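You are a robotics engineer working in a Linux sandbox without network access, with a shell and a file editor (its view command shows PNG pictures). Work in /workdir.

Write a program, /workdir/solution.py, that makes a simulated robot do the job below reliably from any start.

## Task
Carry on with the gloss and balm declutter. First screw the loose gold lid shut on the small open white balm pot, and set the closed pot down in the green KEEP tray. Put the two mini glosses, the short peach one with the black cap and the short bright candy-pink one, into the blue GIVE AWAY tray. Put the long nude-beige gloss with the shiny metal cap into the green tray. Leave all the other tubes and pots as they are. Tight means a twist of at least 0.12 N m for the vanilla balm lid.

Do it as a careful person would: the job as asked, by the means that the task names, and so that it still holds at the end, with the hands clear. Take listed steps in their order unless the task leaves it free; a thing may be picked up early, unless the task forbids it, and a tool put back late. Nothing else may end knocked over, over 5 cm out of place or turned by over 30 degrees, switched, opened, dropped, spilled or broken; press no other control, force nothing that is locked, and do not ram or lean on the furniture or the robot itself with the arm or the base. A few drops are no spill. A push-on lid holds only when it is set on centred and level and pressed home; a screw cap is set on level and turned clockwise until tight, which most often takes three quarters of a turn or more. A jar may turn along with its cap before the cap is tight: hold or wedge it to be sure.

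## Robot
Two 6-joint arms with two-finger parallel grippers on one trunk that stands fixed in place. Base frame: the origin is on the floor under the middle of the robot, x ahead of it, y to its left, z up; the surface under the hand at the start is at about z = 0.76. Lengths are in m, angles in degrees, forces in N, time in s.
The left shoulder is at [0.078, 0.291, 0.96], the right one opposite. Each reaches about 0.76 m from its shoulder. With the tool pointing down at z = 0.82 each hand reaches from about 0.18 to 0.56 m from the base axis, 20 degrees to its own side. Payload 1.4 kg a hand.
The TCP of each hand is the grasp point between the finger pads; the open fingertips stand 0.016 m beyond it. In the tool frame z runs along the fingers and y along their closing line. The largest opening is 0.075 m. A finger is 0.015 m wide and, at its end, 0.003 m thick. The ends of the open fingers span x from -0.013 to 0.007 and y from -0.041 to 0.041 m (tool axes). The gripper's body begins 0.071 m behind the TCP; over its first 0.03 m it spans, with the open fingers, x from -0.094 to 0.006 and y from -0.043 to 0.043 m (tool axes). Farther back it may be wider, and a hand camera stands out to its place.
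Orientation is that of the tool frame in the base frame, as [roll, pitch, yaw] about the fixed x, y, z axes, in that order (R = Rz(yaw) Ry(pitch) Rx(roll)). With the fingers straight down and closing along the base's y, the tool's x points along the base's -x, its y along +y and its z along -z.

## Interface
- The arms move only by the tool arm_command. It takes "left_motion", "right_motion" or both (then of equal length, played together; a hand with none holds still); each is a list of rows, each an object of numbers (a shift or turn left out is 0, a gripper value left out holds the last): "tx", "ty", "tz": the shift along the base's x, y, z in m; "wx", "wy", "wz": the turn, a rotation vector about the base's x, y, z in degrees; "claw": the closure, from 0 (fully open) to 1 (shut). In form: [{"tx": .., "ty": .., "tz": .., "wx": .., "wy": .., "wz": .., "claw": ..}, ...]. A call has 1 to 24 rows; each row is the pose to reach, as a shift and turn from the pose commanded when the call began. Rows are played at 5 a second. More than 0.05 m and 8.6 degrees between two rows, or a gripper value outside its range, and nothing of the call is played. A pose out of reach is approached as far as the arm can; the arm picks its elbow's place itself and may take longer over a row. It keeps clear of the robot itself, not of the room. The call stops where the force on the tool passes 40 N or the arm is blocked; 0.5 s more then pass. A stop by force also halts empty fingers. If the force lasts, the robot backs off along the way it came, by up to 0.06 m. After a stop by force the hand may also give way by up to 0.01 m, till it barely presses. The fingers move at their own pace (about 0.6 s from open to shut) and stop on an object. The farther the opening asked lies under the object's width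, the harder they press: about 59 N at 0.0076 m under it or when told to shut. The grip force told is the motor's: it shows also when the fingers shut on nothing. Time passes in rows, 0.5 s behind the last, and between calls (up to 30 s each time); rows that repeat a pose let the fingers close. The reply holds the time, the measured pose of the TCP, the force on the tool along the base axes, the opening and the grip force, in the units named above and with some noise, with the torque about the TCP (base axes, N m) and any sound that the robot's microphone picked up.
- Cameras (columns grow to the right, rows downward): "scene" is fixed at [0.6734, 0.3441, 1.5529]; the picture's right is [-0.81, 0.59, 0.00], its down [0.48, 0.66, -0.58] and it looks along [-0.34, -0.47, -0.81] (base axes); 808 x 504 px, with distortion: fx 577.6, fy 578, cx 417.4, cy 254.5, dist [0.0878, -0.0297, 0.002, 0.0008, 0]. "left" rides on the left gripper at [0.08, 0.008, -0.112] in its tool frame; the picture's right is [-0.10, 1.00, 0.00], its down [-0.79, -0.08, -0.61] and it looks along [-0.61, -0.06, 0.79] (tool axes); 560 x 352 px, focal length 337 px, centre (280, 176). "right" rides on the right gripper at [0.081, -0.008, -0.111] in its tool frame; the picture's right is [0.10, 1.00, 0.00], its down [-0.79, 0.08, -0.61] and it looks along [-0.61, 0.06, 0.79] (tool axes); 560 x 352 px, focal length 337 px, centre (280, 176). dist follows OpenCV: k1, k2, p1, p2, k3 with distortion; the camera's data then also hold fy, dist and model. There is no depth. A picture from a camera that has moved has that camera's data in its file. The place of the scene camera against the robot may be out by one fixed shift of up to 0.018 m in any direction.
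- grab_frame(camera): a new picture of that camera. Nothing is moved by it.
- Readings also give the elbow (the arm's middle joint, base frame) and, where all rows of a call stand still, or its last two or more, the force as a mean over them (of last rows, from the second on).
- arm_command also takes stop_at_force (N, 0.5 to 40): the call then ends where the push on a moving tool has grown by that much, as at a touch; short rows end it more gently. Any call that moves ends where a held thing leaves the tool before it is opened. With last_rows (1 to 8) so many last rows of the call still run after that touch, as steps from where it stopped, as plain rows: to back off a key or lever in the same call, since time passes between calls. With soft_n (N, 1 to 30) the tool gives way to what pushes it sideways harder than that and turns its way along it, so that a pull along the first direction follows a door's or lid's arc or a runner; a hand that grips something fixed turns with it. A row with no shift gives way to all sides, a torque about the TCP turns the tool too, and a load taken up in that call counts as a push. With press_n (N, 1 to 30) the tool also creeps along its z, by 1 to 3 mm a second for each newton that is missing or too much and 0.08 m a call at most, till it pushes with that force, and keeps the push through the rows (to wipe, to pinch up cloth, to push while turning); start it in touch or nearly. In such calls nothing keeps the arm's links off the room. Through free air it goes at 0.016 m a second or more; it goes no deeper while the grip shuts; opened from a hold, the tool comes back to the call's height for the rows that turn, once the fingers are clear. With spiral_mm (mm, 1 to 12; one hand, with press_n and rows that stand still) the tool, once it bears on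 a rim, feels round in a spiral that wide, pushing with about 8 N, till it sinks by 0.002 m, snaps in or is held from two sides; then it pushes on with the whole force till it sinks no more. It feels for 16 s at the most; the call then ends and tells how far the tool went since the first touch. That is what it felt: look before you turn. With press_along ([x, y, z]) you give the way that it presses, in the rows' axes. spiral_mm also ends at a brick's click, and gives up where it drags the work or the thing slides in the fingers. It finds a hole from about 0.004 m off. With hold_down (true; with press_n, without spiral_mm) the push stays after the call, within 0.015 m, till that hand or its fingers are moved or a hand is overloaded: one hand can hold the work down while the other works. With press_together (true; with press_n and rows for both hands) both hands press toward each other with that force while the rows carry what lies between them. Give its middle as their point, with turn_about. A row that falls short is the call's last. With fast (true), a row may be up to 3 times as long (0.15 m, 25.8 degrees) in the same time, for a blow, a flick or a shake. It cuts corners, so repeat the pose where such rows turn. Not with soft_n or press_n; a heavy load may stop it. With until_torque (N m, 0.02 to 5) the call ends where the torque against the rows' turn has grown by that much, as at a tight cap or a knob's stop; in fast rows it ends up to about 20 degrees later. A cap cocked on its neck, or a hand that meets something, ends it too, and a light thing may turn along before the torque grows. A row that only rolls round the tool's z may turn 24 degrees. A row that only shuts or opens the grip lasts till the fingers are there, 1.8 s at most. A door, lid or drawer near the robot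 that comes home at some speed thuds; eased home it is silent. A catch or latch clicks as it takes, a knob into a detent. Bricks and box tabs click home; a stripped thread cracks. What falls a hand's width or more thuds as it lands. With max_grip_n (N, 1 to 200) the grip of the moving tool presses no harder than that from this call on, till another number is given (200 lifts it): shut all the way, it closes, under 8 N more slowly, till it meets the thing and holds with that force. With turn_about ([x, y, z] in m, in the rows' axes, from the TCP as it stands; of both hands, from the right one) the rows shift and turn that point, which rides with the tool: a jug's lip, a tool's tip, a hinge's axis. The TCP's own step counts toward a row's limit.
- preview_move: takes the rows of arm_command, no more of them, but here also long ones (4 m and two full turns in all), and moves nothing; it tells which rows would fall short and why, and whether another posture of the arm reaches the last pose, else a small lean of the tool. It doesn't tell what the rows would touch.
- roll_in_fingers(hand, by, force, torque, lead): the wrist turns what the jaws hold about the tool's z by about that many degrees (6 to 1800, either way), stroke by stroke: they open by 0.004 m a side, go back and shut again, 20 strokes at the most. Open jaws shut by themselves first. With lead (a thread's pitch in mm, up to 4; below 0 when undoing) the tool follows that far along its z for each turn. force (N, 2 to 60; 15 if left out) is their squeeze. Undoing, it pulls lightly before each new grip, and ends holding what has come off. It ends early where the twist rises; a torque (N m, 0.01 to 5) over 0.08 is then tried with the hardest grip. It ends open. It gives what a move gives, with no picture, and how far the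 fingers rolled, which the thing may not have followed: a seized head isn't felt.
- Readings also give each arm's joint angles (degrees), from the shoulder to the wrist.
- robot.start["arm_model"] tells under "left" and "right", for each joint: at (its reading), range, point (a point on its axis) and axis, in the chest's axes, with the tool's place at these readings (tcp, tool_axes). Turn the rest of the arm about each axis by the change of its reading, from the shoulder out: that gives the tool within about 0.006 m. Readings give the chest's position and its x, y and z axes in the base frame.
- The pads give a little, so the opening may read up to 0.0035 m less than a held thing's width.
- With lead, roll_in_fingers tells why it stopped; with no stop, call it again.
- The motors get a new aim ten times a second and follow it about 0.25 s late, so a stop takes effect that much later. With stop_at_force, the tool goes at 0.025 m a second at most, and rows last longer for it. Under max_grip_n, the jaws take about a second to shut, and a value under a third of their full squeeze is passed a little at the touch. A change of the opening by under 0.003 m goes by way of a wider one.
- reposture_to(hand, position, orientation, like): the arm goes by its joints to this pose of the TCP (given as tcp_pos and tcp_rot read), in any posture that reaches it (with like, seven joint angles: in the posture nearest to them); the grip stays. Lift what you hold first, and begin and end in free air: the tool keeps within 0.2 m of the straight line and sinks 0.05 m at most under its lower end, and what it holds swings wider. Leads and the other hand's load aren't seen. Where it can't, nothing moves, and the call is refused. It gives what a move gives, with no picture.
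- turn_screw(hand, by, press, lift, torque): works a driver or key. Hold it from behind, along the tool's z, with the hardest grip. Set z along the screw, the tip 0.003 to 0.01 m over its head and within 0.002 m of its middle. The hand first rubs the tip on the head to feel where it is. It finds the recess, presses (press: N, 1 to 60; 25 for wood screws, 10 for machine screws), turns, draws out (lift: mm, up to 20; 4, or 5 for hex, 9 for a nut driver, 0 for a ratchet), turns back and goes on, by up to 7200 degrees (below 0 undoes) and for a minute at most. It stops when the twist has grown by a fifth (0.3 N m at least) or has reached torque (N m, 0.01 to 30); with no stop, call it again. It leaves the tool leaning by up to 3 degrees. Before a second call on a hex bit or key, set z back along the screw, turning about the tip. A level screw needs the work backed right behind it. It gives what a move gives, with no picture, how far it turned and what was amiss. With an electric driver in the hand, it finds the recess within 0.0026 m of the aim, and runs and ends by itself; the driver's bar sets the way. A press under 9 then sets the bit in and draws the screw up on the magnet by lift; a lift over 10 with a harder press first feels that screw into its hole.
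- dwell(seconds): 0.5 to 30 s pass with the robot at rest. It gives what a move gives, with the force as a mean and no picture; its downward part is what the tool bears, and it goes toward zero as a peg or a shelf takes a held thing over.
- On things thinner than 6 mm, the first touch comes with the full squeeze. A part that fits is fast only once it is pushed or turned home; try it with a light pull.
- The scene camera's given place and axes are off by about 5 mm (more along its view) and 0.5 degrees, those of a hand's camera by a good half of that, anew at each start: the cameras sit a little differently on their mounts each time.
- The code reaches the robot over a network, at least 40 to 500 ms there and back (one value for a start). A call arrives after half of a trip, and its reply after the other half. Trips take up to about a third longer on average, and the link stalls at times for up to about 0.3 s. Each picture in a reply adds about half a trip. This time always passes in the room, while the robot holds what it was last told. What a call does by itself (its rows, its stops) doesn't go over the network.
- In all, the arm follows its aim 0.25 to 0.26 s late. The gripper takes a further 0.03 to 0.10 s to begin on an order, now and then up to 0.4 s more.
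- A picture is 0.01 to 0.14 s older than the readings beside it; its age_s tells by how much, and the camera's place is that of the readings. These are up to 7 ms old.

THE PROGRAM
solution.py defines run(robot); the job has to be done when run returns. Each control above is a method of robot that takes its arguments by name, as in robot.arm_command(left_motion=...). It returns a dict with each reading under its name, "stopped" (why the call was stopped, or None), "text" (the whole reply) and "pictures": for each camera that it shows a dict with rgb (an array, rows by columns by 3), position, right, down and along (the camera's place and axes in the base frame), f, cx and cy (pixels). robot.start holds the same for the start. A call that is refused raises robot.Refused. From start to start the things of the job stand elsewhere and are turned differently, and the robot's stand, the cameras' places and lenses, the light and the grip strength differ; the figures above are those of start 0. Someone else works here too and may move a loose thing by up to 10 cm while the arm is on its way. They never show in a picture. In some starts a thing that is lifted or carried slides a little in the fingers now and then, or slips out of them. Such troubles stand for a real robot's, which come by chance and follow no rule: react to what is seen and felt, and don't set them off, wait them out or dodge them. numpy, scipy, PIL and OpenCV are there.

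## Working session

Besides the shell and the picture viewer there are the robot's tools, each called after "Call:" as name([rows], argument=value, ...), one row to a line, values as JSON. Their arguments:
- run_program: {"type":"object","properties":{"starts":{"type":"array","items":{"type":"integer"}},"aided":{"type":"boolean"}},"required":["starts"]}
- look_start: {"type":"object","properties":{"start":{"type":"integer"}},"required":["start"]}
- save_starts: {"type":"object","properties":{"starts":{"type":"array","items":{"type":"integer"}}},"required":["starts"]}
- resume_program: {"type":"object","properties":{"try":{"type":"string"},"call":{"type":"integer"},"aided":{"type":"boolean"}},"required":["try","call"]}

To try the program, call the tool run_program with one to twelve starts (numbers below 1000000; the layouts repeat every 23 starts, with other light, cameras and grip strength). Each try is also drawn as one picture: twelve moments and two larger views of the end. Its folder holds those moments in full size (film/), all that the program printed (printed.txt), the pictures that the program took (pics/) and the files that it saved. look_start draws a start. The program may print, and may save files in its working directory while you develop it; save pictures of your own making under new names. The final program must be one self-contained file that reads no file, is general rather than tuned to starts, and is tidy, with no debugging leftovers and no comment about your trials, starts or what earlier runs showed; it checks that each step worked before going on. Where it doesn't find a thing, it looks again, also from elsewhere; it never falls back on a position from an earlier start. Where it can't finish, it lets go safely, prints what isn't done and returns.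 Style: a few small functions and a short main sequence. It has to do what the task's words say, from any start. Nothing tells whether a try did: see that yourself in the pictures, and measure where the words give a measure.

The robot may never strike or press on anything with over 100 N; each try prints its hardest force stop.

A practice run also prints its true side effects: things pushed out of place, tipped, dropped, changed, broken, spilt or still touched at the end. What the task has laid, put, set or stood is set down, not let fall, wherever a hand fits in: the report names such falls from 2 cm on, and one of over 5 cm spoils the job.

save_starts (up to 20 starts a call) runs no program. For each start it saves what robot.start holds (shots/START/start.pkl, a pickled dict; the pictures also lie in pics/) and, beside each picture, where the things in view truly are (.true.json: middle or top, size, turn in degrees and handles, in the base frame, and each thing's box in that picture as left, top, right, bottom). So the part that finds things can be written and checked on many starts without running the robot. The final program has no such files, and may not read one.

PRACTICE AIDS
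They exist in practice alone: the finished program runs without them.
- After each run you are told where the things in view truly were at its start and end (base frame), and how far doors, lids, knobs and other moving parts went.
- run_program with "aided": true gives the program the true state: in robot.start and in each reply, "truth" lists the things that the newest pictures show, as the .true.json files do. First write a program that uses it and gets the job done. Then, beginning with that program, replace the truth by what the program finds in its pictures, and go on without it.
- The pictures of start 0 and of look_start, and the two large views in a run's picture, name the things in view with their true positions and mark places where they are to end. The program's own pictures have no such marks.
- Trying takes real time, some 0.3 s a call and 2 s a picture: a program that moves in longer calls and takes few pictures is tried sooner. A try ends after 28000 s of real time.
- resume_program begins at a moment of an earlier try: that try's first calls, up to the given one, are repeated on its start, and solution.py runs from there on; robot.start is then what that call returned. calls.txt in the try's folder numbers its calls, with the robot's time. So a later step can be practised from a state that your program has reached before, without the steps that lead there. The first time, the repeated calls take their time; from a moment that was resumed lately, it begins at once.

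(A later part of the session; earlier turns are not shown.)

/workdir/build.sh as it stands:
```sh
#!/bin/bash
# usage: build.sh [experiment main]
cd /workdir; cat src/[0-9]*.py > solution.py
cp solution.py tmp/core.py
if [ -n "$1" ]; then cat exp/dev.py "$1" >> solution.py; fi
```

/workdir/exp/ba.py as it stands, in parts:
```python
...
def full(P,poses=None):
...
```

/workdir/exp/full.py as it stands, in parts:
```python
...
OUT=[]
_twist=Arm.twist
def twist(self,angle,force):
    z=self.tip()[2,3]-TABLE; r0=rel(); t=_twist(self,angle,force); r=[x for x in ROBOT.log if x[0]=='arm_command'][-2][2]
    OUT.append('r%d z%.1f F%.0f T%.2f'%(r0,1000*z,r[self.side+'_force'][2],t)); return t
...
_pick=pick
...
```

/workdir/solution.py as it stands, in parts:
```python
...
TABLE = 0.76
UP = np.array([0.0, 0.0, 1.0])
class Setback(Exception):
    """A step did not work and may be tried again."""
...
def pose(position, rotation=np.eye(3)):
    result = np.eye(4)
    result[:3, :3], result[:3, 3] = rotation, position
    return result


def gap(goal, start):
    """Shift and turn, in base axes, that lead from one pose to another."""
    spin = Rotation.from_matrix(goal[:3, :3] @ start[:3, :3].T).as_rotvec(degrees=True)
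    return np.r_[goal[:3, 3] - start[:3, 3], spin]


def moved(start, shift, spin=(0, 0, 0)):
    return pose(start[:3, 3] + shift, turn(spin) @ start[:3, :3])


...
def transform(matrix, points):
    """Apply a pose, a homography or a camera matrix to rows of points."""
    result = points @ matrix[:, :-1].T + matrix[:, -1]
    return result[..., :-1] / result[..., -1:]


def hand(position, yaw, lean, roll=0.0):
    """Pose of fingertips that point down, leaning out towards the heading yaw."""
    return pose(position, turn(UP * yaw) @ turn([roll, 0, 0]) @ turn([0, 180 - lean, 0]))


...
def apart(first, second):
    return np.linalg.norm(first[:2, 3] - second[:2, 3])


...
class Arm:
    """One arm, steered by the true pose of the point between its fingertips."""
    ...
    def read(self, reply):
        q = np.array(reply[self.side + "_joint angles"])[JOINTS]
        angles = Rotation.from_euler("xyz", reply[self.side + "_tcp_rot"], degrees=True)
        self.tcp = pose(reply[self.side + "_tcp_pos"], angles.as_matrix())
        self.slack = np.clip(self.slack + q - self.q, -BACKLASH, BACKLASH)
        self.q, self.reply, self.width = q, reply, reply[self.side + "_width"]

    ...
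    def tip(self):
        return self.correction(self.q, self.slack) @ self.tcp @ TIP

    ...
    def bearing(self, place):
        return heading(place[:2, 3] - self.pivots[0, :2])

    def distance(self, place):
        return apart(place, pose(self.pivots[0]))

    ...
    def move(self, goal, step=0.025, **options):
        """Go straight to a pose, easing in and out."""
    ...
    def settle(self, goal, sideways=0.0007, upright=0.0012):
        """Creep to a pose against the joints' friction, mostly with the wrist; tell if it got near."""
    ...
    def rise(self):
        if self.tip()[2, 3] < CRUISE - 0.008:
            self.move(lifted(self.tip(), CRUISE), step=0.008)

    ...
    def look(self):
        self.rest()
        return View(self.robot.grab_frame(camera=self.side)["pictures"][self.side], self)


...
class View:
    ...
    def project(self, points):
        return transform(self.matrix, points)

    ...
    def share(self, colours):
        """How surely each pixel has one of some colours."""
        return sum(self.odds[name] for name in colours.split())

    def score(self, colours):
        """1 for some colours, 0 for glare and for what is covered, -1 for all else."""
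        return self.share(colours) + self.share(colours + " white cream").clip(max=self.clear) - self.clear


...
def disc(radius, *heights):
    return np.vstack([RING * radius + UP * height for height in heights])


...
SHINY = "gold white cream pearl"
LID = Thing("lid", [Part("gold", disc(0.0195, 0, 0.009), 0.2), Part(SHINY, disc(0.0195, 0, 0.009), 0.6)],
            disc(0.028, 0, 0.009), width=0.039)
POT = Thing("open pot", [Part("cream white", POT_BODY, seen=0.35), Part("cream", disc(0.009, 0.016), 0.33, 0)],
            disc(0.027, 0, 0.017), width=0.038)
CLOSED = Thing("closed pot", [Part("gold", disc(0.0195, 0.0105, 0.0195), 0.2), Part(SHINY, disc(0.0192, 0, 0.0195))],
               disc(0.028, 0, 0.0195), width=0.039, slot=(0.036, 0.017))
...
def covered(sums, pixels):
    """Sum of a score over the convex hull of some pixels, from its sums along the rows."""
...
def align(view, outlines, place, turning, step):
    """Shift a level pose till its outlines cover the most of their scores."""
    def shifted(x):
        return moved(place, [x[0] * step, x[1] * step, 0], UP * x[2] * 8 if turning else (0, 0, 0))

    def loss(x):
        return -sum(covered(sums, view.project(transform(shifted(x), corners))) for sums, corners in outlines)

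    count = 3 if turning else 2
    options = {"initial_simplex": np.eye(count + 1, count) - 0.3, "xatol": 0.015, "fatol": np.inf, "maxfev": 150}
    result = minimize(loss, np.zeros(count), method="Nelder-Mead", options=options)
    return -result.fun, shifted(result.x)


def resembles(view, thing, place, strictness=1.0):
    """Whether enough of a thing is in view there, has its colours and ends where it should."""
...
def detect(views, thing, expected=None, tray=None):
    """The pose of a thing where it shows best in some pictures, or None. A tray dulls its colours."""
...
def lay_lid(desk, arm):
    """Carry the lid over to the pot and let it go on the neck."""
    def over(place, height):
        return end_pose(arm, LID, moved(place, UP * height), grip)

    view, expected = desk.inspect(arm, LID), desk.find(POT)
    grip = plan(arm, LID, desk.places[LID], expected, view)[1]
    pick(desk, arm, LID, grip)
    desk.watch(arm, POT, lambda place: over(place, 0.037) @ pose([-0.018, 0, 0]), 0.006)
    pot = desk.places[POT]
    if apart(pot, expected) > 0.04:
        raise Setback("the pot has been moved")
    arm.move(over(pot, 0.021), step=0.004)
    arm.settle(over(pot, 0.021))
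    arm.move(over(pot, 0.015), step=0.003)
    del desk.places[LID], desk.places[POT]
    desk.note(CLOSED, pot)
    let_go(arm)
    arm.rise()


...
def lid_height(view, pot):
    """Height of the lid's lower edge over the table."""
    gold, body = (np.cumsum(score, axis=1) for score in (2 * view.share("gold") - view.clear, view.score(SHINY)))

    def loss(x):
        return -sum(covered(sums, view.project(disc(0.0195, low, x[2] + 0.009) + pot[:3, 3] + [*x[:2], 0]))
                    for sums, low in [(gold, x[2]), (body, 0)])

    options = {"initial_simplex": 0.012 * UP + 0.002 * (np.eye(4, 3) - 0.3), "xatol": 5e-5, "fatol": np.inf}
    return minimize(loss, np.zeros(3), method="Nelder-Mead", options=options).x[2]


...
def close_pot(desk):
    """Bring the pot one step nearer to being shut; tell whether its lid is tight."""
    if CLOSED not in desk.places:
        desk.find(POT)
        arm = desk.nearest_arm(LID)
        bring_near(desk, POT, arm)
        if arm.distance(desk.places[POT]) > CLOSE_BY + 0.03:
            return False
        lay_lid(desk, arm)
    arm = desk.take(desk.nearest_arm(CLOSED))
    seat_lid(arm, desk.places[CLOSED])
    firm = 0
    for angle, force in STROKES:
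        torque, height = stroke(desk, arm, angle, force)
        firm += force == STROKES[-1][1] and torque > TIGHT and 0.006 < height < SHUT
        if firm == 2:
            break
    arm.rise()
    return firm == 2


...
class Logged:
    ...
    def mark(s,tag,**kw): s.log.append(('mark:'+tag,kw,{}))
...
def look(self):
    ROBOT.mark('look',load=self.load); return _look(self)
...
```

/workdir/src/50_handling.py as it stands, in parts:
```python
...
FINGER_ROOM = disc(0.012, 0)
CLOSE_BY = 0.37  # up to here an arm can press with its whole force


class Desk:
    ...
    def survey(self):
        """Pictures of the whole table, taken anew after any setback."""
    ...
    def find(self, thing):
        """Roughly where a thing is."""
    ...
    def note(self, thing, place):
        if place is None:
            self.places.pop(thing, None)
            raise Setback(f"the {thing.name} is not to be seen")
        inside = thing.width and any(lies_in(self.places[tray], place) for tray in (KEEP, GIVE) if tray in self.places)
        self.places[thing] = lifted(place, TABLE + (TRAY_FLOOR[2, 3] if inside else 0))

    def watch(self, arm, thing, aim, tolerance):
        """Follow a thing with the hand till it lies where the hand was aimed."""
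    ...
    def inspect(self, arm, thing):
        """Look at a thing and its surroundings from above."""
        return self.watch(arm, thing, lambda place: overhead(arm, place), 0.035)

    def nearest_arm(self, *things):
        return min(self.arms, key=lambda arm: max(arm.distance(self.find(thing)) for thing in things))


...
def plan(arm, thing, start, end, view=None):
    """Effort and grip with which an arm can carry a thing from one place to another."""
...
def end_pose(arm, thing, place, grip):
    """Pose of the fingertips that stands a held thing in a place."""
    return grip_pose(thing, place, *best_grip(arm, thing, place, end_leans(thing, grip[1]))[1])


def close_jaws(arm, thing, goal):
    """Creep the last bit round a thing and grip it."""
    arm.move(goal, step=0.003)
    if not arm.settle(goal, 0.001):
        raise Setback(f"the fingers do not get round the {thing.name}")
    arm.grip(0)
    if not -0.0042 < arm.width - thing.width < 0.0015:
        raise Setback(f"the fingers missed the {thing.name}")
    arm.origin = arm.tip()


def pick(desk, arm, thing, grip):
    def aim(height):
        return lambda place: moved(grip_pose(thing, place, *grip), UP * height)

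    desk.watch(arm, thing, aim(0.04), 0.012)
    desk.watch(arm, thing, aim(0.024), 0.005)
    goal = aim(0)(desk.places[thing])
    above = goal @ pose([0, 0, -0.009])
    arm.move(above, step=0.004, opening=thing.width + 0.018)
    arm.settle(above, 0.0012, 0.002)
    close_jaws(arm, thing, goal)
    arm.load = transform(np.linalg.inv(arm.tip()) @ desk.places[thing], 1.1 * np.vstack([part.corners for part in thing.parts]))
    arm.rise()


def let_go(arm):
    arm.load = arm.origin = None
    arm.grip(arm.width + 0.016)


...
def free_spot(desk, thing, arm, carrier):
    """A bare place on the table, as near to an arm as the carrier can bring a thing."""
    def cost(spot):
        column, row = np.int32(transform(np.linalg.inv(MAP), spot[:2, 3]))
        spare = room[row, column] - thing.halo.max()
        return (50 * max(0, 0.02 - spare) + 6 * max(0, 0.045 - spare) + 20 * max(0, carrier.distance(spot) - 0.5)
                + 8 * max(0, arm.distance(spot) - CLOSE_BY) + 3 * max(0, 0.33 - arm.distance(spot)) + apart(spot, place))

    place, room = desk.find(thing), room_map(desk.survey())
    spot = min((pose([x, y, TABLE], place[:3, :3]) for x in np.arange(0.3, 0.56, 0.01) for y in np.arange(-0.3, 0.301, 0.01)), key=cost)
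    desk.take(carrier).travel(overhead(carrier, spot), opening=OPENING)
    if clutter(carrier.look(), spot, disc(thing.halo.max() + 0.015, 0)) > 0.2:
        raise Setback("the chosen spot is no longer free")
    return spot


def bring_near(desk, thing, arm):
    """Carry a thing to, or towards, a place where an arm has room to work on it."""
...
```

```bash
cd /workdir; cat exp/dev.py exp/full.py; echo ------; cat exp/e12.py; echo -----; cat exp/inhand.py; echo ----; cat exp/replay.py exp/show.py exp/trace.py; ls runs | tail -30; df -h /workdir | tail -1
```

```text
import pickle, time
np.set_printoptions(precision=2, suppress=True, linewidth=200)
class Logged:
    def __init__(s, robot):
        s.r=robot; s.start=robot.start; s.Refused=robot.Refused; s.log=[('start',{},robot.start)]; s.truth={}; s.n=0
        s.keep(robot.start)
    def keep(s,rep):
        for x in rep.get('truth',[]):
            if 'centre' in x: s.truth[x['name']]=x
    def __getattr__(s,name):
        def f(**kw):
            rep=getattr(s.r,name)(**kw); s.n+=1; s.log.append((name,kw,rep)); s.keep(rep); return rep
        return f
    def mark(s,tag,**kw): s.log.append(('mark:'+tag,kw,{}))
    def save(s): pickle.dump(s.log,open('log.pkl','wb'))
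def logged(main):
    def run(robot):
        global ROBOT
        ROBOT=r=Logged(robot)
        try: main(r)
        except Exception as e:
            import traceback; print('CRASH',repr(e),[(f.name,f.lineno) for f in traceback.extract_tb(e.__traceback__)])
        finally: r.save()
    return run
MM=np.array([1000,1000,1000,1,1,1])
_calibrate=calibrate
def calibrate(arm,views):
    _calibrate(arm,views); ROBOT.mark('calib',side=arm.side,error=arm.error)
_note=Desk.note
def note(self,thing,place):
    ROBOT.mark('note',thing=thing.name,place=place); _note(self,thing,place)
Desk.note=note
_look=Arm.look
def look(self):
    ROBOT.mark('look',load=self.load); return _look(self)
Arm.look=look
def rel():
    T=ROBOT.truth
    return (T['vanilla balm pot']['yaw']-T['vanilla balm lid']['yaw'])%360 if T else 0
OUT=[]
_twist=Arm.twist
def twist(self,angle,force):
    z=self.tip()[2,3]-TABLE; r0=rel(); t=_twist(self,angle,force); r=[x for x in ROBOT.log if x[0]=='arm_command'][-2][2]
    OUT.append('r%d z%.1f F%.0f T%.2f'%(r0,1000*z,r[self.side+'_force'][2],t)); return t
Arm.twist=twist
_lh=lid_height
def lid_height(v,p):
    h=_lh(v,p); OUT.append('h%.1f|'%(1000*h)); return h
_pick=pick
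def pick(desk,arm,thing,grip):
    OUT.append('[%d %s %s %d]'%(ROBOT.n,thing.name.split()[0],arm.side[0],grip[1])); ROBOT.mark('pick',thing=thing.name); _pick(desk,arm,thing,grip)
_recover=recover
def recover(desk):
    OUT.append('[%d !]'%ROBOT.n); _recover(desk)
_run=run
@logged
def run(robot):
    try: _run(robot)
    finally: print(*OUT,'r%d'%rel())
------
@logged
def run(robot):
    desk=Desk(robot); arm=desk.take(desk.arms[1])
    for ya,yb in ((55,-55),(105,-5),(5,-105)):
        print('yaw',ya,yb)
        for y in (-0.25,-0.15,-0.1,-0.05,0,0.04):
            o=''
            for x in (0.26,0.28,0.30,0.32,0.34):
                q=arm.zero; rows=[]; start=arm.chain(arm.aim)[0]
                for yaw in np.linspace(ya,yb,8):
                    q=arm.solve(round_lid(arm,pose([x,y,TABLE]),0.0155,yaw),q,0.5)
                    if q is None: break
                    l=-np.degrees(arm.chain(q)[1][2])/STIFFNESS; a=q+l*min(38,SHOULDER_LAG/l[1])
                    rows.append(dict(zip(["tx", "ty", "tz", "wx", "wy", "wz"], gap(arm.chain(a)[0], start).tolist())))
                if q is None: o+=' ik'; continue
                t=robot.preview_move(right_motion=rows)['text']
                o+=' B' if 'body' in t else ' ?' if 'short' in t else ' ok'
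                if 'body' in t: last=t
            print(y,o)
    print(last[:500])
-----
from replay import *
import os
for run in sorted(os.listdir('../runs')):
    if run[:3]<'026' or not os.path.exists('../runs/%s/log.pkl'%run): continue
    V=replay(run); done=False; hs=[]
    for i,tag,v,T in V:
        names=[n for n,_,_ in tag.get('notes',[])]
        if tag.get('load') is not None and 'open pot' in names and 'closed pot' in names and not done:
            done=True; pot=tag['notes'][0][1]; c=transform(v.tool@TIP,v.load)
            ring=c[:36].mean(0); exp=pose(ring)
            v.load=None; p=detect([v],LID,exp); tip=v.tool@TIP; h=-tip[:3,0]*[1,1,0]; h/=np.linalg.norm(h); n=np.cross(UP,h)
            d=p[:3,3]-ring; tr=np.array(T['vanilla balm lid']['centre'])-T['vanilla balm pot']['centre']; e=p[:3,3]-pot[:3,3]-tr
            print(run,'seen-predicted',np.round([1000*d@h,1000*d@n],1),'lid-pot error',np.round([1000*e[:2]@h[:2],1000*e[:2]@n[:2]],1),end=' h ')
        elif done and 'closed pot' in names and tag['notes'][0][1] is not None and v.arm and (v.tool@TIP)[2,3]<TABLE+0.02 and len(hs)<6:
            hs.append(round(1000*lid_height(v,tag['notes'][0][1]),1))
    if done: print(*hs)
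----
import pickle,sys,numpy as np,glob,cv2
np.set_printoptions(precision=2,suppress=True,linewidth=220)
sys.path.insert(0,'/workdir/tmp'); sys.path.insert(0,'/workdir')
from core import *
import core
from tools_montage import montage
THINGS={t.name:t for t in vars(core).values() if isinstance(t,Thing)}
def load(run): return pickle.load(open(glob.glob('/workdir/runs/%s/log.pkl'%run)[0],'rb'))
def replay(run):
    """yield (index, tag, view, truth) for each picture, with the final calibration of its arm"""
    log=load(run)
    class R: start=log[0][2]
    arms={s:Arm(R,s) for s in ('left','right')}
    for n,kw,r in log:
        if n=='mark:calib': arms[kw['side']].error=kw['error']
    truth={}; tag={}; out=[]; calls=0; known={}
    for i,(n,kw,r) in enumerate(log):
        for t in r.get('truth',[]):
            if 'centre' in t: truth[t['name']]=t
        if n=='mark:look': tag=kw
        if n=='mark:note':
            if out: out[-1][1].setdefault('notes',[]).append((kw['thing'],kw['place'],known.get(kw['thing'])))
            known[kw['thing']]=kw['place']
        if not n.startswith(('mark','start')): calls+=1
        if n=='dwell':
            for a in arms.values(): a.read(r)
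        if n in('arm_command','reposture_to'):
            for s,a in arms.items():
                if s+'_motion' in kw or kw.get('hand')==s: a.read(r)
        if n=='grab_frame':
            c=kw['camera']
            if c in arms: arms[c].load=tag.get('load')
            out.append((i,dict(tag,camera=c,call=calls),View(r['pictures'][c],arms.get(c)),dict(truth))); tag={}
    return out
def bgr(v): return np.ascontiguousarray(np.uint8(np.clip(v.rgb[...,::-1],0,255)))
def draw(im,v,th,p,col):
    if p is not None and (transform(np.linalg.inv(v.camera)@p,th.halo)[:,2]>0.02).all():
        for _,c,*_ in th.parts: cv2.polylines(im,[cv2.convexHull(np.int32(16*v.project(transform(p,c))))],True,col,1,cv2.LINE_AA,4)
def pic(run,tag,v):
    im=bgr(v); names=[]
    for name,p,before in tag.get('notes',[]):
        draw(im,v,THINGS[name],before,(0,160,255)); draw(im,v,THINGS[name],p,(0,255,0)); names.append(name.split()[0]+('' if p is not None else '!'))
    cv2.putText(im,'%s #%d %s'%(run,tag['call'],' '.join(names)),(5,340),0,0.6,(0,255,255),2); return cv2.resize(im,(560,352))
# show.py run:from-to ...   (call numbers; "!" = failed looks only)
from replay import *
ims=[]
for a in sys.argv[1:]:
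    run,_,sel=a.partition(':')
    for i,tag,v,T in replay(run):
        if sel=='!': ok=any(p is None for _,p,_ in tag.get('notes',[]))
        elif sel: lo,hi=map(int,sel.split('-')); ok=lo<=tag['call']<=hi
        else: ok='notes' in tag
        if ok: ims.append(pic(run,tag,v))
ims=ims[:16]; n=len(ims)
cv2.imwrite('/workdir/tmp/m.png',montage(ims,2 if n<=4 else 3 if n<=9 else 4,1.0 if n<=9 else 0.8)); print(n)
# trace.py run from to : tip pose (mm, deg), width, force for each call
from replay import *
def trace(run,lo,hi):
    log=load(run)
    class R: start=log[0][2]
    arms={s:Arm(R,s) for s in ('left','right')}
    for n,kw,r in log:
        if n=='mark:calib': arms[kw['side']].error=kw['error']
    c=0;a=None
    for n,kw,r in log:
        if not n.startswith(('mark','start')): c+=1
        T={t['name']:t for t in r.get('truth',[]) if 'centre' in t}
        if n=='arm_command': a=arms['left' if 'left_motion' in kw else 'right']
        if n in('arm_command','dwell','reposture_to') and a: a.read(r)
        if not lo<=c<=hi: continue
        if n.startswith('mark'):
            if n=='mark:note': print('     note',kw['thing'],None if kw['place'] is None else ((kw['place'][:3,3]-UP*TABLE)*1000).round(1).tolist())
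        elif n=='grab_frame': print(c,'PIC',kw['camera'],[(k.replace(' lip gloss','').replace('vanilla balm ',''),T[k]['centre'],T[k]['yaw'],T[k]['tilt']) for k in T if any(w in k for w in WORDS) and 'wand' not in k])
        elif n!='start': print(c,a.side[0],n[:5],len(kw.get(a.side+'_motion',[])),((a.posture(a.tip())-[0,0,TABLE,0,0,0])*[1000,1000,1000,1,1,1]).round(1).tolist(),'el%.0f w%.1f'%(a.q[2],1000*a.width),r[a.side+'_force'],r['stopped'] or '',*[l for l in r['text'].split('\n') if not l.startswith(('left','right','time','chest','stopped'))])
WORDS=sys.argv[4].split(',') if len(sys.argv)>4 else ['vanilla']
if __name__=='__main__': trace(sys.argv[1],int(sys.argv[2]),int(sys.argv[3]))
023_start13
023_start16
024_start13
024_start16
025_start13
026_start13
027_start13
027_start16
028_start1
028_start18
028_start21
028_start5
028_start6
028_start7
029_start10
029_start13
030_start13
030_start16
030_start5
031_start13
032_start13
032_start16
033_start13
033_start16
034_start13
034_start16
035_start13
035_start5
035_start7
036_start7
/dev/vda        252G  2.8G   79G   4% /
```

```bash
cd /workdir; cp -r src tmp/src_bak_a
cat > src/60_lid.py <<'EOF'
# ---------------------------------------------------------------- the lid

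STROKE = 110
EASY, FIRM = 22, 38  # N that press the pot to the table, to run the lid down and to tighten it
TIGHT = 0.14  # N m, with a margin
SHUT = 0.0112  # the lid's lower edge is higher till it is screwed down


def shows_balm(views):
    """Whether the pot stands open, and it is not just glare on its lid that looks like balm."""
    def votes(thing):
        return sum(resembles(view, thing, pot) for view in views)

    pot = detect(views, POT)
    return pot is not None and 2 * votes(POT) >= votes(CLOSED)


def round_lid(arm, pot, height, yaw):
    return hand(pot[:3, 3] + UP * height, arm.bearing(pot) + yaw, 8)


def lay_lid(desk, arm):
    """Carry the lid over to the pot and let it go just above the neck."""
    def beside(place):
        return end_pose(arm, LID, moved(place, UP * 0.037), grip) @ pose([-0.018, 0, 0])

    view, expected = desk.inspect(arm, LID), desk.find(POT)
    grip = plan(arm, LID, desk.places[LID], expected, view)[1]
    hold = pick(desk, arm, LID, grip)
    desk.watch(arm, POT, beside, 0.006)
    pot, arm.load = desk.places.pop(POT), None
    if apart(pot, expected) > 0.04:
        raise Setback("the pot has been moved")
    lid = detect([arm.look()], LID, pose((arm.tip() @ hold)[:3, 3]))
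    if lid is None or apart(lid, arm.tip() @ hold) > 0.012:
        raise Setback("the lid does not sit well in the fingers")
    goal = moved(arm.tip(), gap(pot, lid)[:3] + UP * 0.0195)
    arm.move(moved(goal, UP * 0.003), step=0.004)
    if not arm.settle(goal):
        raise Setback("the lid does not come over the pot")
    let_go(arm)
    desk.note(CLOSED, pot)
    arm.rise()


def seat_lid(desk, arm):
    """Squeeze lid and pot together from two sides, till the lid is level and centred."""
    desk.watch(arm, CLOSED, lambda place: round_lid(arm, place, 0.03, -45), 0.008)
    widths = [np.inf]
    for yaw in (-45, 45) * 3:
        goal = round_lid(arm, desk.places[CLOSED], 0.005, yaw)
        arm.move(goal, step=0.004)
        arm.settle(goal, 0.002, 0.0015)
        arm.grip(0)
        widths.append(arm.width)
        arm.grip(0.066)
        if max(widths[-2:]) < LID.width - 0.0004:
            return
    raise Setback("the lid does not settle on the pot")


def lid_height(view, pot):
    """Height of the lid's lower edge over the table."""
    gold, body = (np.cumsum(score, axis=1) for score in (2 * view.share("gold") - view.clear, view.score(SHINY)))

    def loss(x):
        return -sum(covered(sums, view.project(disc(0.0195, low, x[2] + 0.009) + pot[:3, 3] + [*x[:2], 0]))
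                    for sums, low in [(gold, x[2]), (body, 0)])

    options = {"initial_simplex": 0.012 * UP + 0.002 * (np.eye(4, 3) - 0.3), "xatol": 5e-5, "fatol": np.inf}
    return minimize(loss, np.zeros(3), method="Nelder-Mead", options=options).x[2]


def stroke(desk, arm, force, spot):
    """Turn the lid clockwise, keeping the pot on its spot; tell the torque and how high the lid stood."""
    expected = desk.places[CLOSED]
    arm.move(round_lid(arm, expected, 0.0155, STROKE / 2), step=0.004)
    view = arm.look()
    pot = detect([view], CLOSED, expected)
    if pot is None or apart(pot, expected) > 0.012:
        raise Setback("the pot is not between the fingers")
    height = lid_height(view, pot)
    if not 0.005 < height < 0.016:
        raise Setback("the lid does not sit on the pot")
    close_jaws(arm, LID, round_lid(arm, pot, 0.0155, STROKE / 2))
    arm.origin = None
    torque = arm.twist(-STROKE, force, np.clip(gap(spot, pot)[:3], -0.012, 0.012))
    desk.note(CLOSED, pose(arm.tip()[:3, 3]))
    let_go(arm)
    return torque, height


def screw_lid(desk, arm):
    """Run the lid down, then turn it firmly till three strokes in a row find it low and tight."""
    spot, readings = desk.places[CLOSED], []
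    for _ in range(3):
        stroke(desk, arm, EASY, spot)
    for _ in range(7):
        readings.append(stroke(desk, arm, FIRM, spot))
        torque, height = np.median(readings[-3:], axis=0)
        if len(readings) >= 3 and torque > TIGHT and height < SHUT:
            return arm.rise()
    raise Setback("the lid is not tight yet")


def close_pot(desk):
    """Bring the pot one step nearer to being shut; tell whether its lid is tight."""
    desk.places.pop(CLOSED, None)
    pot = POT if shows_balm(desk.survey()) else CLOSED
    arm = desk.nearest_arm(LID if pot is POT else CLOSED)
    bring_near(desk, pot, arm)
    if arm.distance(desk.places[pot]) > CLOSE_BY + 0.03:
        return False
    if pot is POT:
        lay_lid(desk, arm)
    seat_lid(desk, arm)
    screw_lid(desk, arm)
    return True


EOF
python - <<'EOF'
import re
p='/workdir/src/50_handling.py'; s=open(p).read()
s=s.replace('''def pick(desk, arm, thing, grip):
    def aim''','''def pick(desk, arm, thing, grip):
    """Take up a thing; tell its pose against the fingertips."""
    def aim''')
s=s.replace('''    arm.load = transform(np.linalg.inv(arm.tip()) @ desk.places[thing], 1.1 * np.vstack([part.corners for part in thing.parts]))
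    arm.rise()
''','''    arm.origin, hold = arm.tip(), np.linalg.inv(arm.tip()) @ desk.places.pop(thing)
    arm.load = transform(hold, 1.1 * np.vstack([part.corners for part in thing.parts]))
    arm.rise()
    return hold
''')
s=s.replace('''        raise Setback(f"the fingers missed the {thing.name}")
    arm.origin = arm.tip()
''','''        raise Setback(f"the fingers missed the {thing.name}")
''')
s=s.replace('''    spot = min((pose([x, y, TABLE], place[:3, :3]) for x in np.arange(0.3, 0.56, 0.01) for y in np.arange(-0.3, 0.301, 0.01)), key=cost)
''','''    cells = product(np.arange(0.3, 0.56, 0.01), np.arange(-0.3, 0.301, 0.01))
    spot = min((pose([x, y, TABLE], place[:3, :3]) for x, y in cells if np.hypot(x, y) > ELBOW_ROOM), key=cost)
''')
s=s.replace('''CLOSE_BY = 0.37  # up to here an arm can press with its whole force
''','''CLOSE_BY = 0.37  # up to here from its shoulder an arm can press with its whole force
ELBOW_ROOM = 0.345  # nearer to the trunk the hand cannot turn freely
''')
open(p,'w').write(s)
p='/workdir/src/60_lid.py'; s=open(p).read()
s=s.replace("    arm.origin = None\n","")
open(p,'w').write(s)
p='/workdir/exp/full.py'; s=open(p).read()
s=s.replace("def twist(self,angle,force):","def twist(self,angle,force,pull):").replace("_twist(self,angle,force)","_twist(self,angle,force,pull)")
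s=s.replace("OUT.append('r%d z%.1f F%.0f T%.2f'%(r0,1000*z,r[self.side+'_force'][2],t)); return t","OUT.append('r%d F%.0f T%.2f|'%(r0,r[self.side+'_force'][2],t)); return t")
s=s.replace("OUT.append('h%.1f|'%(1000*h))","OUT.append('h%.1f'%(1000*h))")
s=s.replace("ROBOT.mark('pick',thing=thing.name); _pick(","ROBOT.mark('pick',thing=thing.name); return _pick(")
s=s.replace("_recover=recover","""_grip=Arm.grip
def grip(self,opening,**o):
    w=self.width; _grip(self,opening,**o)
    if opening==0.066: OUT.append('w%.1f'%(1000*w))
Arm.grip=grip
_recover=recover""")
open(p,'w').write(s)
EOF
./build.sh exp/full.py; python -c "import ast;ast.parse(open('solution.py').read())"; cat exp/full.py
```

```text
def rel():
    T=ROBOT.truth
    return (T['vanilla balm pot']['yaw']-T['vanilla balm lid']['yaw'])%360 if T else 0
OUT=[]
_twist=Arm.twist
def twist(self,angle,force,pull):
    z=self.tip()[2,3]-TABLE; r0=rel(); t=_twist(self,angle,force,pull); r=[x for x in ROBOT.log if x[0]=='arm_command'][-2][2]
    OUT.append('r%d F%.0f T%.2f|'%(r0,r[self.side+'_force'][2],t)); return t
Arm.twist=twist
_lh=lid_height
def lid_height(v,p):
    h=_lh(v,p); OUT.append('h%.1f'%(1000*h)); return h
_pick=pick
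def pick(desk,arm,thing,grip):
    OUT.append('[%d %s %s %d]'%(ROBOT.n,thing.name.split()[0],arm.side[0],grip[1])); ROBOT.mark('pick',thing=thing.name); return _pick(desk,arm,thing,grip)
_grip=Arm.grip
def grip(self,opening,**o):
    w=self.width; _grip(self,opening,**o)
    if opening==0.066: OUT.append('w%.1f'%(1000*w))
Arm.grip=grip
_recover=recover
def recover(desk):
    OUT.append('[%d !]'%ROBOT.n); _recover(desk)
_run=run
@logged
def run(robot):
    try: _run(robot)
    finally: print(*OUT,'r%d'%rel())
```

Call:
run_program(starts=[13,12,14], aided=true)

```text
start 13: the program ran to its end; ended at 837 s after 385 calls; force stops 0; side effects: none; picture: runs/037_start13/film.png
truly, at the start (base frame, m): vanilla balm pot middle [0.478, 0.041, 0.768], turned -144.0 degrees; keep tray top [0.331, -0.088, 0.764], turned 104.0 degrees; peach mini lip gloss middle [0.59, 0.163, 0.767], turned -39.0 degrees; give away tray middle [0.352, 0.268, 0.774], turned -90.0 degrees; pink mini lip gloss middle [0.601, 0.154, 0.766], turned -39.0 degrees; nude lip gloss middle [0.529, -0.165, 0.767], turned -174.0 degrees; keep tray middle [0.331, -0.088, 0.774], turned 104.0 degrees; vanilla balm lid middle [0.52, -0.04, 0.764], turned -90.0 degrees; nude lip gloss wand middle [0.531, -0.184, 0.767], turned -174.0 degrees; peach mini lip gloss wand middle [0.6, 0.175, 0.767], turned -39.0 degrees; dusty rose lip gloss middle [0.619, 0.153, 0.767], turned -40.0 degrees; pink mini lip gloss wand middle [0.609, 0.163, 0.766], turned -39.0 degrees; plum lip gloss middle [0.627, 0.139, 0.767], turned -40.0 degrees; pearl lip oil middle [0.636, 0.108, 0.769], turned -40.0 degrees; slim lilac lip gloss middle [0.641, 0.136, 0.765], turned -41.0 degrees;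 dusty rose lip gloss wand middle [0.63, 0.166, 0.767], turned -40.0 degrees
truly, at the end (base frame, m): vanilla balm pot middle [0.304, -0.057, 0.772], turned -58.0 degrees; keep tray top [0.331, -0.088, 0.764], turned 104.0 degrees; peach mini lip gloss middle [0.332, 0.267, 0.771], turned -1.0 degrees; give away tray middle [0.352, 0.268, 0.774], turned -91.0 degrees; pink mini lip gloss middle [0.368, 0.246, 0.77], turned 0.0 degrees; nude lip gloss middle [0.35, -0.068, 0.771], turned -166.0 degrees; keep tray middle [0.331, -0.088, 0.774], turned 104.0 degrees; peach mini lip gloss wand middle [0.332, 0.283, 0.771], turned -1.0 degrees; pink mini lip gloss wand middle [0.368, 0.258, 0.77], turned 0.0 degrees; glass of water middle [0.5, -0.55, 0.806], turned -90.0 degrees; nude lip gloss wand middle [0.355, -0.086, 0.771], turned -166.0 degrees; vanilla balm lid middle [0.304, -0.057, 0.779], turned -21.0 degrees; makeup brush middle [0.56, -0.44, 0.776], turned -10.0 degrees; swatch tile middle [0.58, 0.455, 0.763], turned -87.0 degrees; clear lip gloss wand middle [0.603, -0.171, 0.767], turned 176.0 degrees
[64 open r 16] [89 lid r 16] w37.5 w37.3 h12.6 r323 F20 T0.13| h11.2 r71 F21 T0.07| h10.7 r178 F20 T0.08| h10.0 r286 F37 T0.25| h9.5 r323 F36 T0.27| h9.9 r323 F36 T0.25| [222 closed r 0] [260 peach l 28] [294 pink l 32] [337 nude r 0] r323

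start 12: the program ran to its end; ended at 1097 s after 626 calls; force stops 1, the hardest at 42 N; side effects: none; picture: runs/037_start12/film.png
truly, at the start (base frame, m): vanilla balm pot middle [0.495, 0.07, 0.768], turned 10.0 degrees; keep tray top [0.337, -0.189, 0.764], turned -89.0 degrees; peach mini lip gloss middle [0.59, 0.213, 0.767], turned -39.0 degrees; give away tray middle [0.422, 0.229, 0.774], turned -121.0 degrees; pink mini lip gloss middle [0.601, 0.203, 0.766], turned -39.0 degrees; nude lip gloss middle [0.529, -0.115, 0.767], turned -174.0 degrees; keep tray middle [0.337, -0.189, 0.774], turned -89.0 degrees; vanilla balm lid middle [0.52, 0.01, 0.764], turned -90.0 degrees; peach mini lip gloss wand middle [0.6, 0.225, 0.767], turned -39.0 degrees; dusty rose lip gloss middle [0.619, 0.203, 0.767], turned -40.0 degrees; nude lip gloss wand middle [0.531, -0.134, 0.767], turned -174.0 degrees; pink mini lip gloss wand middle [0.609, 0.213, 0.766], turned -39.0 degrees; plum lip gloss middle [0.627, 0.189, 0.767], turned -40.0 degrees; pearl lip oil middle [0.636, 0.158, 0.769], turned -40.0 degrees; slim lilac lip gloss middle [0.641, 0.186, 0.765], turned -41.0 degrees; slim cherry lipstick middle [0.62, 0.004, 0.766], turned -22.0 degrees
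truly, at the end (base frame, m): vanilla balm pot middle [0.315, -0.153, 0.772], turned -62.0 degrees; keep tray top [0.337, -0.188, 0.764], turned -89.0 degrees; peach mini lip gloss middle [0.444, 0.19, 0.771], turned -9.0 degrees; give away tray middle [0.422, 0.229, 0.774], turned -121.0 degrees; pink mini lip gloss middle [0.407, 0.239, 0.77], turned -29.0 degrees; nude lip gloss middle [0.356, -0.167, 0.771], turned -179.0 degrees; keep tray middle [0.337, -0.188, 0.774], turned -89.0 degrees; nude lip gloss wand middle [0.356, -0.185, 0.771], turned -179.0 degrees; pink mini lip gloss wand middle [0.413, 0.25, 0.77], turned -29.0 degrees; vanilla balm lid middle [0.315, -0.153, 0.779], turned -157.0 degrees; glass of water middle [0.5, -0.5, 0.806], turned -90.0 degrees; peach mini lip gloss wand middle [0.447, 0.205, 0.771], turned -10.0 degrees; makeup brush middle [0.56, -0.39, 0.776], turned -10.0 degrees; swatch tile middle [0.58, 0.505, 0.763], turned -87.0 degrees
Trying again: stopped in row 15 (left hand): the force on the tool passed its limit at 42 N (the readings are from after the stop); the commanded pose is now the measured one
Trying again: the chosen spot is no longer free
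[65 open l 12] [95 lid l 20] w37.5 w37.4 h11.3 r94 F21 T0.06| h10.5 r202 F22 T0.00| h9.7 r310 F22 T0.04| h9.2 r58 F36 T0.18| h8.8 [196 !] [262 closed l 0] [287 !] [353 closed l 0] w37.8 w37.5 h9.0 r95 F22 T0.21| h8.8 r95 F20 T0.11| h8.8 r95 F22 T0.18| h8.9 r95 F37 T0.17| h8.6 r95 F39 T0.21| h8.9 r94 F37 T0.19| [467 closed r 0] [501 peach l 24] [540 pink l 28] [581 nude r 0] r95

start 14: the program ran to its end; ended at 732 s after 372 calls; force stops 0; side effects: none; picture: runs/037_start14/film.png
truly, at the start (base frame, m): vanilla balm pot middle [0.489, 0.12, 0.768], turned 172.0 degrees; keep tray top [0.364, -0.238, 0.764], turned 67.0 degrees; peach mini lip gloss middle [0.59, 0.163, 0.767], turned -39.0 degrees; give away tray middle [0.413, 0.271, 0.774], turned 119.0 degrees; pink mini lip gloss middle [0.601, 0.153, 0.766], turned -39.0 degrees; nude lip gloss middle [0.529, -0.165, 0.767], turned -174.0 degrees; keep tray middle [0.364, -0.238, 0.774], turned 67.0 degrees; nude lip gloss wand middle [0.531, -0.184, 0.767], turned -174.0 degrees; vanilla balm lid middle [0.52, -0.04, 0.764], turned -90.0 degrees; clear lip gloss middle [0.604, -0.152, 0.767], turned 176.0 degrees; clear lip gloss wand middle [0.603, -0.171, 0.767], turned 176.0 degrees; coral lip gloss middle [0.617, -0.182, 0.767], turned -4.0 degrees; coral lip gloss wand middle [0.619, -0.164, 0.767], turned -4.0 degrees; swatch tile middle [0.58, 0.455, 0.763], turned -87.0 degrees; slim cherry lipstick middle [0.62, -0.046, 0.766], turned -22.0 degrees; slim cherry lipstick cap middle [0.638, -0.001, 0.766], turned -22.0 degrees
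truly, at the end (base frame, m): vanilla balm pot middle [0.36, -0.199, 0.772], turned 179.0 degrees; keep tray top [0.364, -0.238, 0.764], turned 67.0 degrees; peach mini lip gloss middle [0.395, 0.259, 0.771], turned 28.0 degrees; give away tray middle [0.413, 0.271, 0.774], turned 119.0 degrees; pink mini lip gloss middle [0.44, 0.261, 0.77], turned 30.0 degrees; nude lip gloss middle [0.386, -0.237, 0.771], turned 157.0 degrees; keep tray middle [0.364, -0.238, 0.774], turned 67.0 degrees; nude lip gloss wand middle [0.378, -0.254, 0.771], turned 157.0 degrees; peach mini lip gloss wand middle [0.387, 0.273, 0.771], turned 28.0 degrees; vanilla balm lid middle [0.36, -0.199, 0.779], turned -34.0 degrees; pink mini lip gloss wand middle [0.434, 0.271, 0.77], turned 30.0 degrees; makeup brush middle [0.56, -0.44, 0.776], turned -10.0 degrees; swatch tile middle [0.58, 0.455, 0.763], turned -87.0 degrees; clear lip gloss wand middle [0.603, -0.171, 0.767], turned 176.0 degrees
[64 open l 4] [92 lid r 16] w36.5 w37.4 h12.2 r212 F20 T0.15| h11.5 r319 F21 T0.08| h10.9 r67 F22 T0.13| h9.8 r174 F36 T0.23| h9.5 r212 F37 T0.28| h10.0 r212 F38 T0.29| [229 closed r 0] [265 peach l 28] [297 pink l 28] [330 nude r 0] r213
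```

```bash
cd /workdir/exp; python trace.py 037_start12 180 204 | cut -c1-330; python show.py 037_start12:255-345
```

```text
180 l dwell 0 [347.3, 82.5, 14.6, 17.9, 7.8, -0.1] el106 w53.7 [-2.5, 2.7, 0.1] 
181 l arm_c 5 [348.4, 81.7, 14.5, 18.2, 7.8, -0.2] el106 w37.2 [-1.6, 0.8, 1.6] 
182 l arm_c 6 [344.0, 85.7, 6.7, 18.3, 7.3, 0.9] el106 w37.2 [2.8, -1.8, 32.6] 
183 l arm_c 23 [337.1, 78.7, 6.0, -90.1, 8.9, -1.0] el108 w37.2 [-1.6, -1.0, 36.4] 
184 l arm_c 6 [342.6, 75.3, 13.6, -90.4, 9.6, 0.1] el108 w37.2 [-2.2, 2.0, 4.1] 
     note closed pot [342.6, 75.3, 13.6]
185 l arm_c 5 [342.4, 75.4, 13.3, -90.3, 9.7, 0.1] el108 w53.1 [-0.9, 2.6, 3.2] 
186 l arm_c 14 [340.6, 73.4, 14.2, -37.2, 8.5, -0.2] el105 w53.1 [-1.2, 1.9, 1.4] 
187 l arm_c 14 [339.9, 75.2, 14.5, 16.1, 7.6, 0.4] el106 w53.1 [1.3, -0.2, -1.6] 
188 l dwell 0 [340.0, 75.1, 14.6, 16.1, 7.6, 0.4] el106 w53.1 [4.8, -3.0, -2.5] 
189 PIC left [('pot', [0.343, 0.078, 0.768], -78.0, 0), ('lid', [0.343, 0.078, 0.775], -172.0, 0)]
190 l arm_c 6 [342.7, 77.2, 15.1, 17.1, 7.9, 0.0] el106 w53.1 [5.7, -3.5, -2.4] 
191 l arm_c 4 [344.3, 76.6, 15.6, 17.2, 8.2, -0.2] el106 w53.1 [0.0, -0.6, -2.2] 
192 l dwell 0 [344.4, 76.6, 15.7, 17.2, 8.2, -0.2] el106 w53.1 [-0.2, -0.4, -2.4] 
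193 l arm_c 5 [344.2, 76.5, 15.6, 17.4, 8.2, -0.3] el106 w37.4 [-1.0, 0.0, -0.4] 
194 l arm_c 6 [340.0, 81.3, 7.9, 17.4, 7.8, 1.1] el107 w37.4 [-1.2, 0.6, 33.4] 
195 l arm_c 23 [336.7, 80.6, 14.9, -42.2, 7.4, -1.0] el106 w37.4 [0.2, -0.1, 4.9] stopped in row 15 (left hand): the force on the tool passed its limit at 42 N (the readings are from after the stop); the commanded pose is now the measured one stops so far: 1, the hardest at 42 N
196 l repos 0 [337.2, 80.3, 15.6, -42.2, 7.5, -1.0] el106 w37.4 [-0.1, -0.1, 0.0]  stops so far: 1, the hardest at 42 N
197 l arm_c 5 [337.5, 80.7, 15.5, -42.2, 7.5, -0.9] el106 w53.6 [1.7, -1.4, 0.2]  stops so far: 1, the hardest at 42 N
198 l arm_c 6 [336.8, 80.2, 44.3, -42.2, 7.5, -1.1] el104 w53.6 [0.1, -0.3, -2.0]  stops so far: 1, the hardest at 42 N
199 l arm_c 11 [309.2, 239.6, 191.0, -13.8, 0.1, 0.0] el100 w74.4 [-2.2, -0.9, -2.3]  stops so far: 1, the hardest at 42 N
200 l dwell 0 [309.3, 239.7, 191.1, -13.8, 0.1, 0.1] el100 w74.4 [0.0, -0.4, -1.3]  stops so far: 1, the hardest at 42 N
201 PIC left [('pot', [0.336, 0.082, 0.768], -137.0, 0), ('lid', [0.336, 0.082, 0.775], 128.0, 0)]
202 l arm_c 13 [381.2, 81.3, 160.4, -19.0, 0.1, -0.1] el64 w74.4 [-6.8, 5.7, -2.7]  stops so far: 1, the hardest at 42 N
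203 l dwell 0 [381.4, 81.2, 160.5, -19.0, 0.1, -0.1] el64 w74.4 [-4.5, 4.1, -0.6]  stops so far: 1, the hardest at 42 N
204 PIC left [('pot', [0.336, 0.082, 0.768], -137.0, 0), ('lid', [0.336, 0.082, 0.775], 128.0, 0)]
16
```

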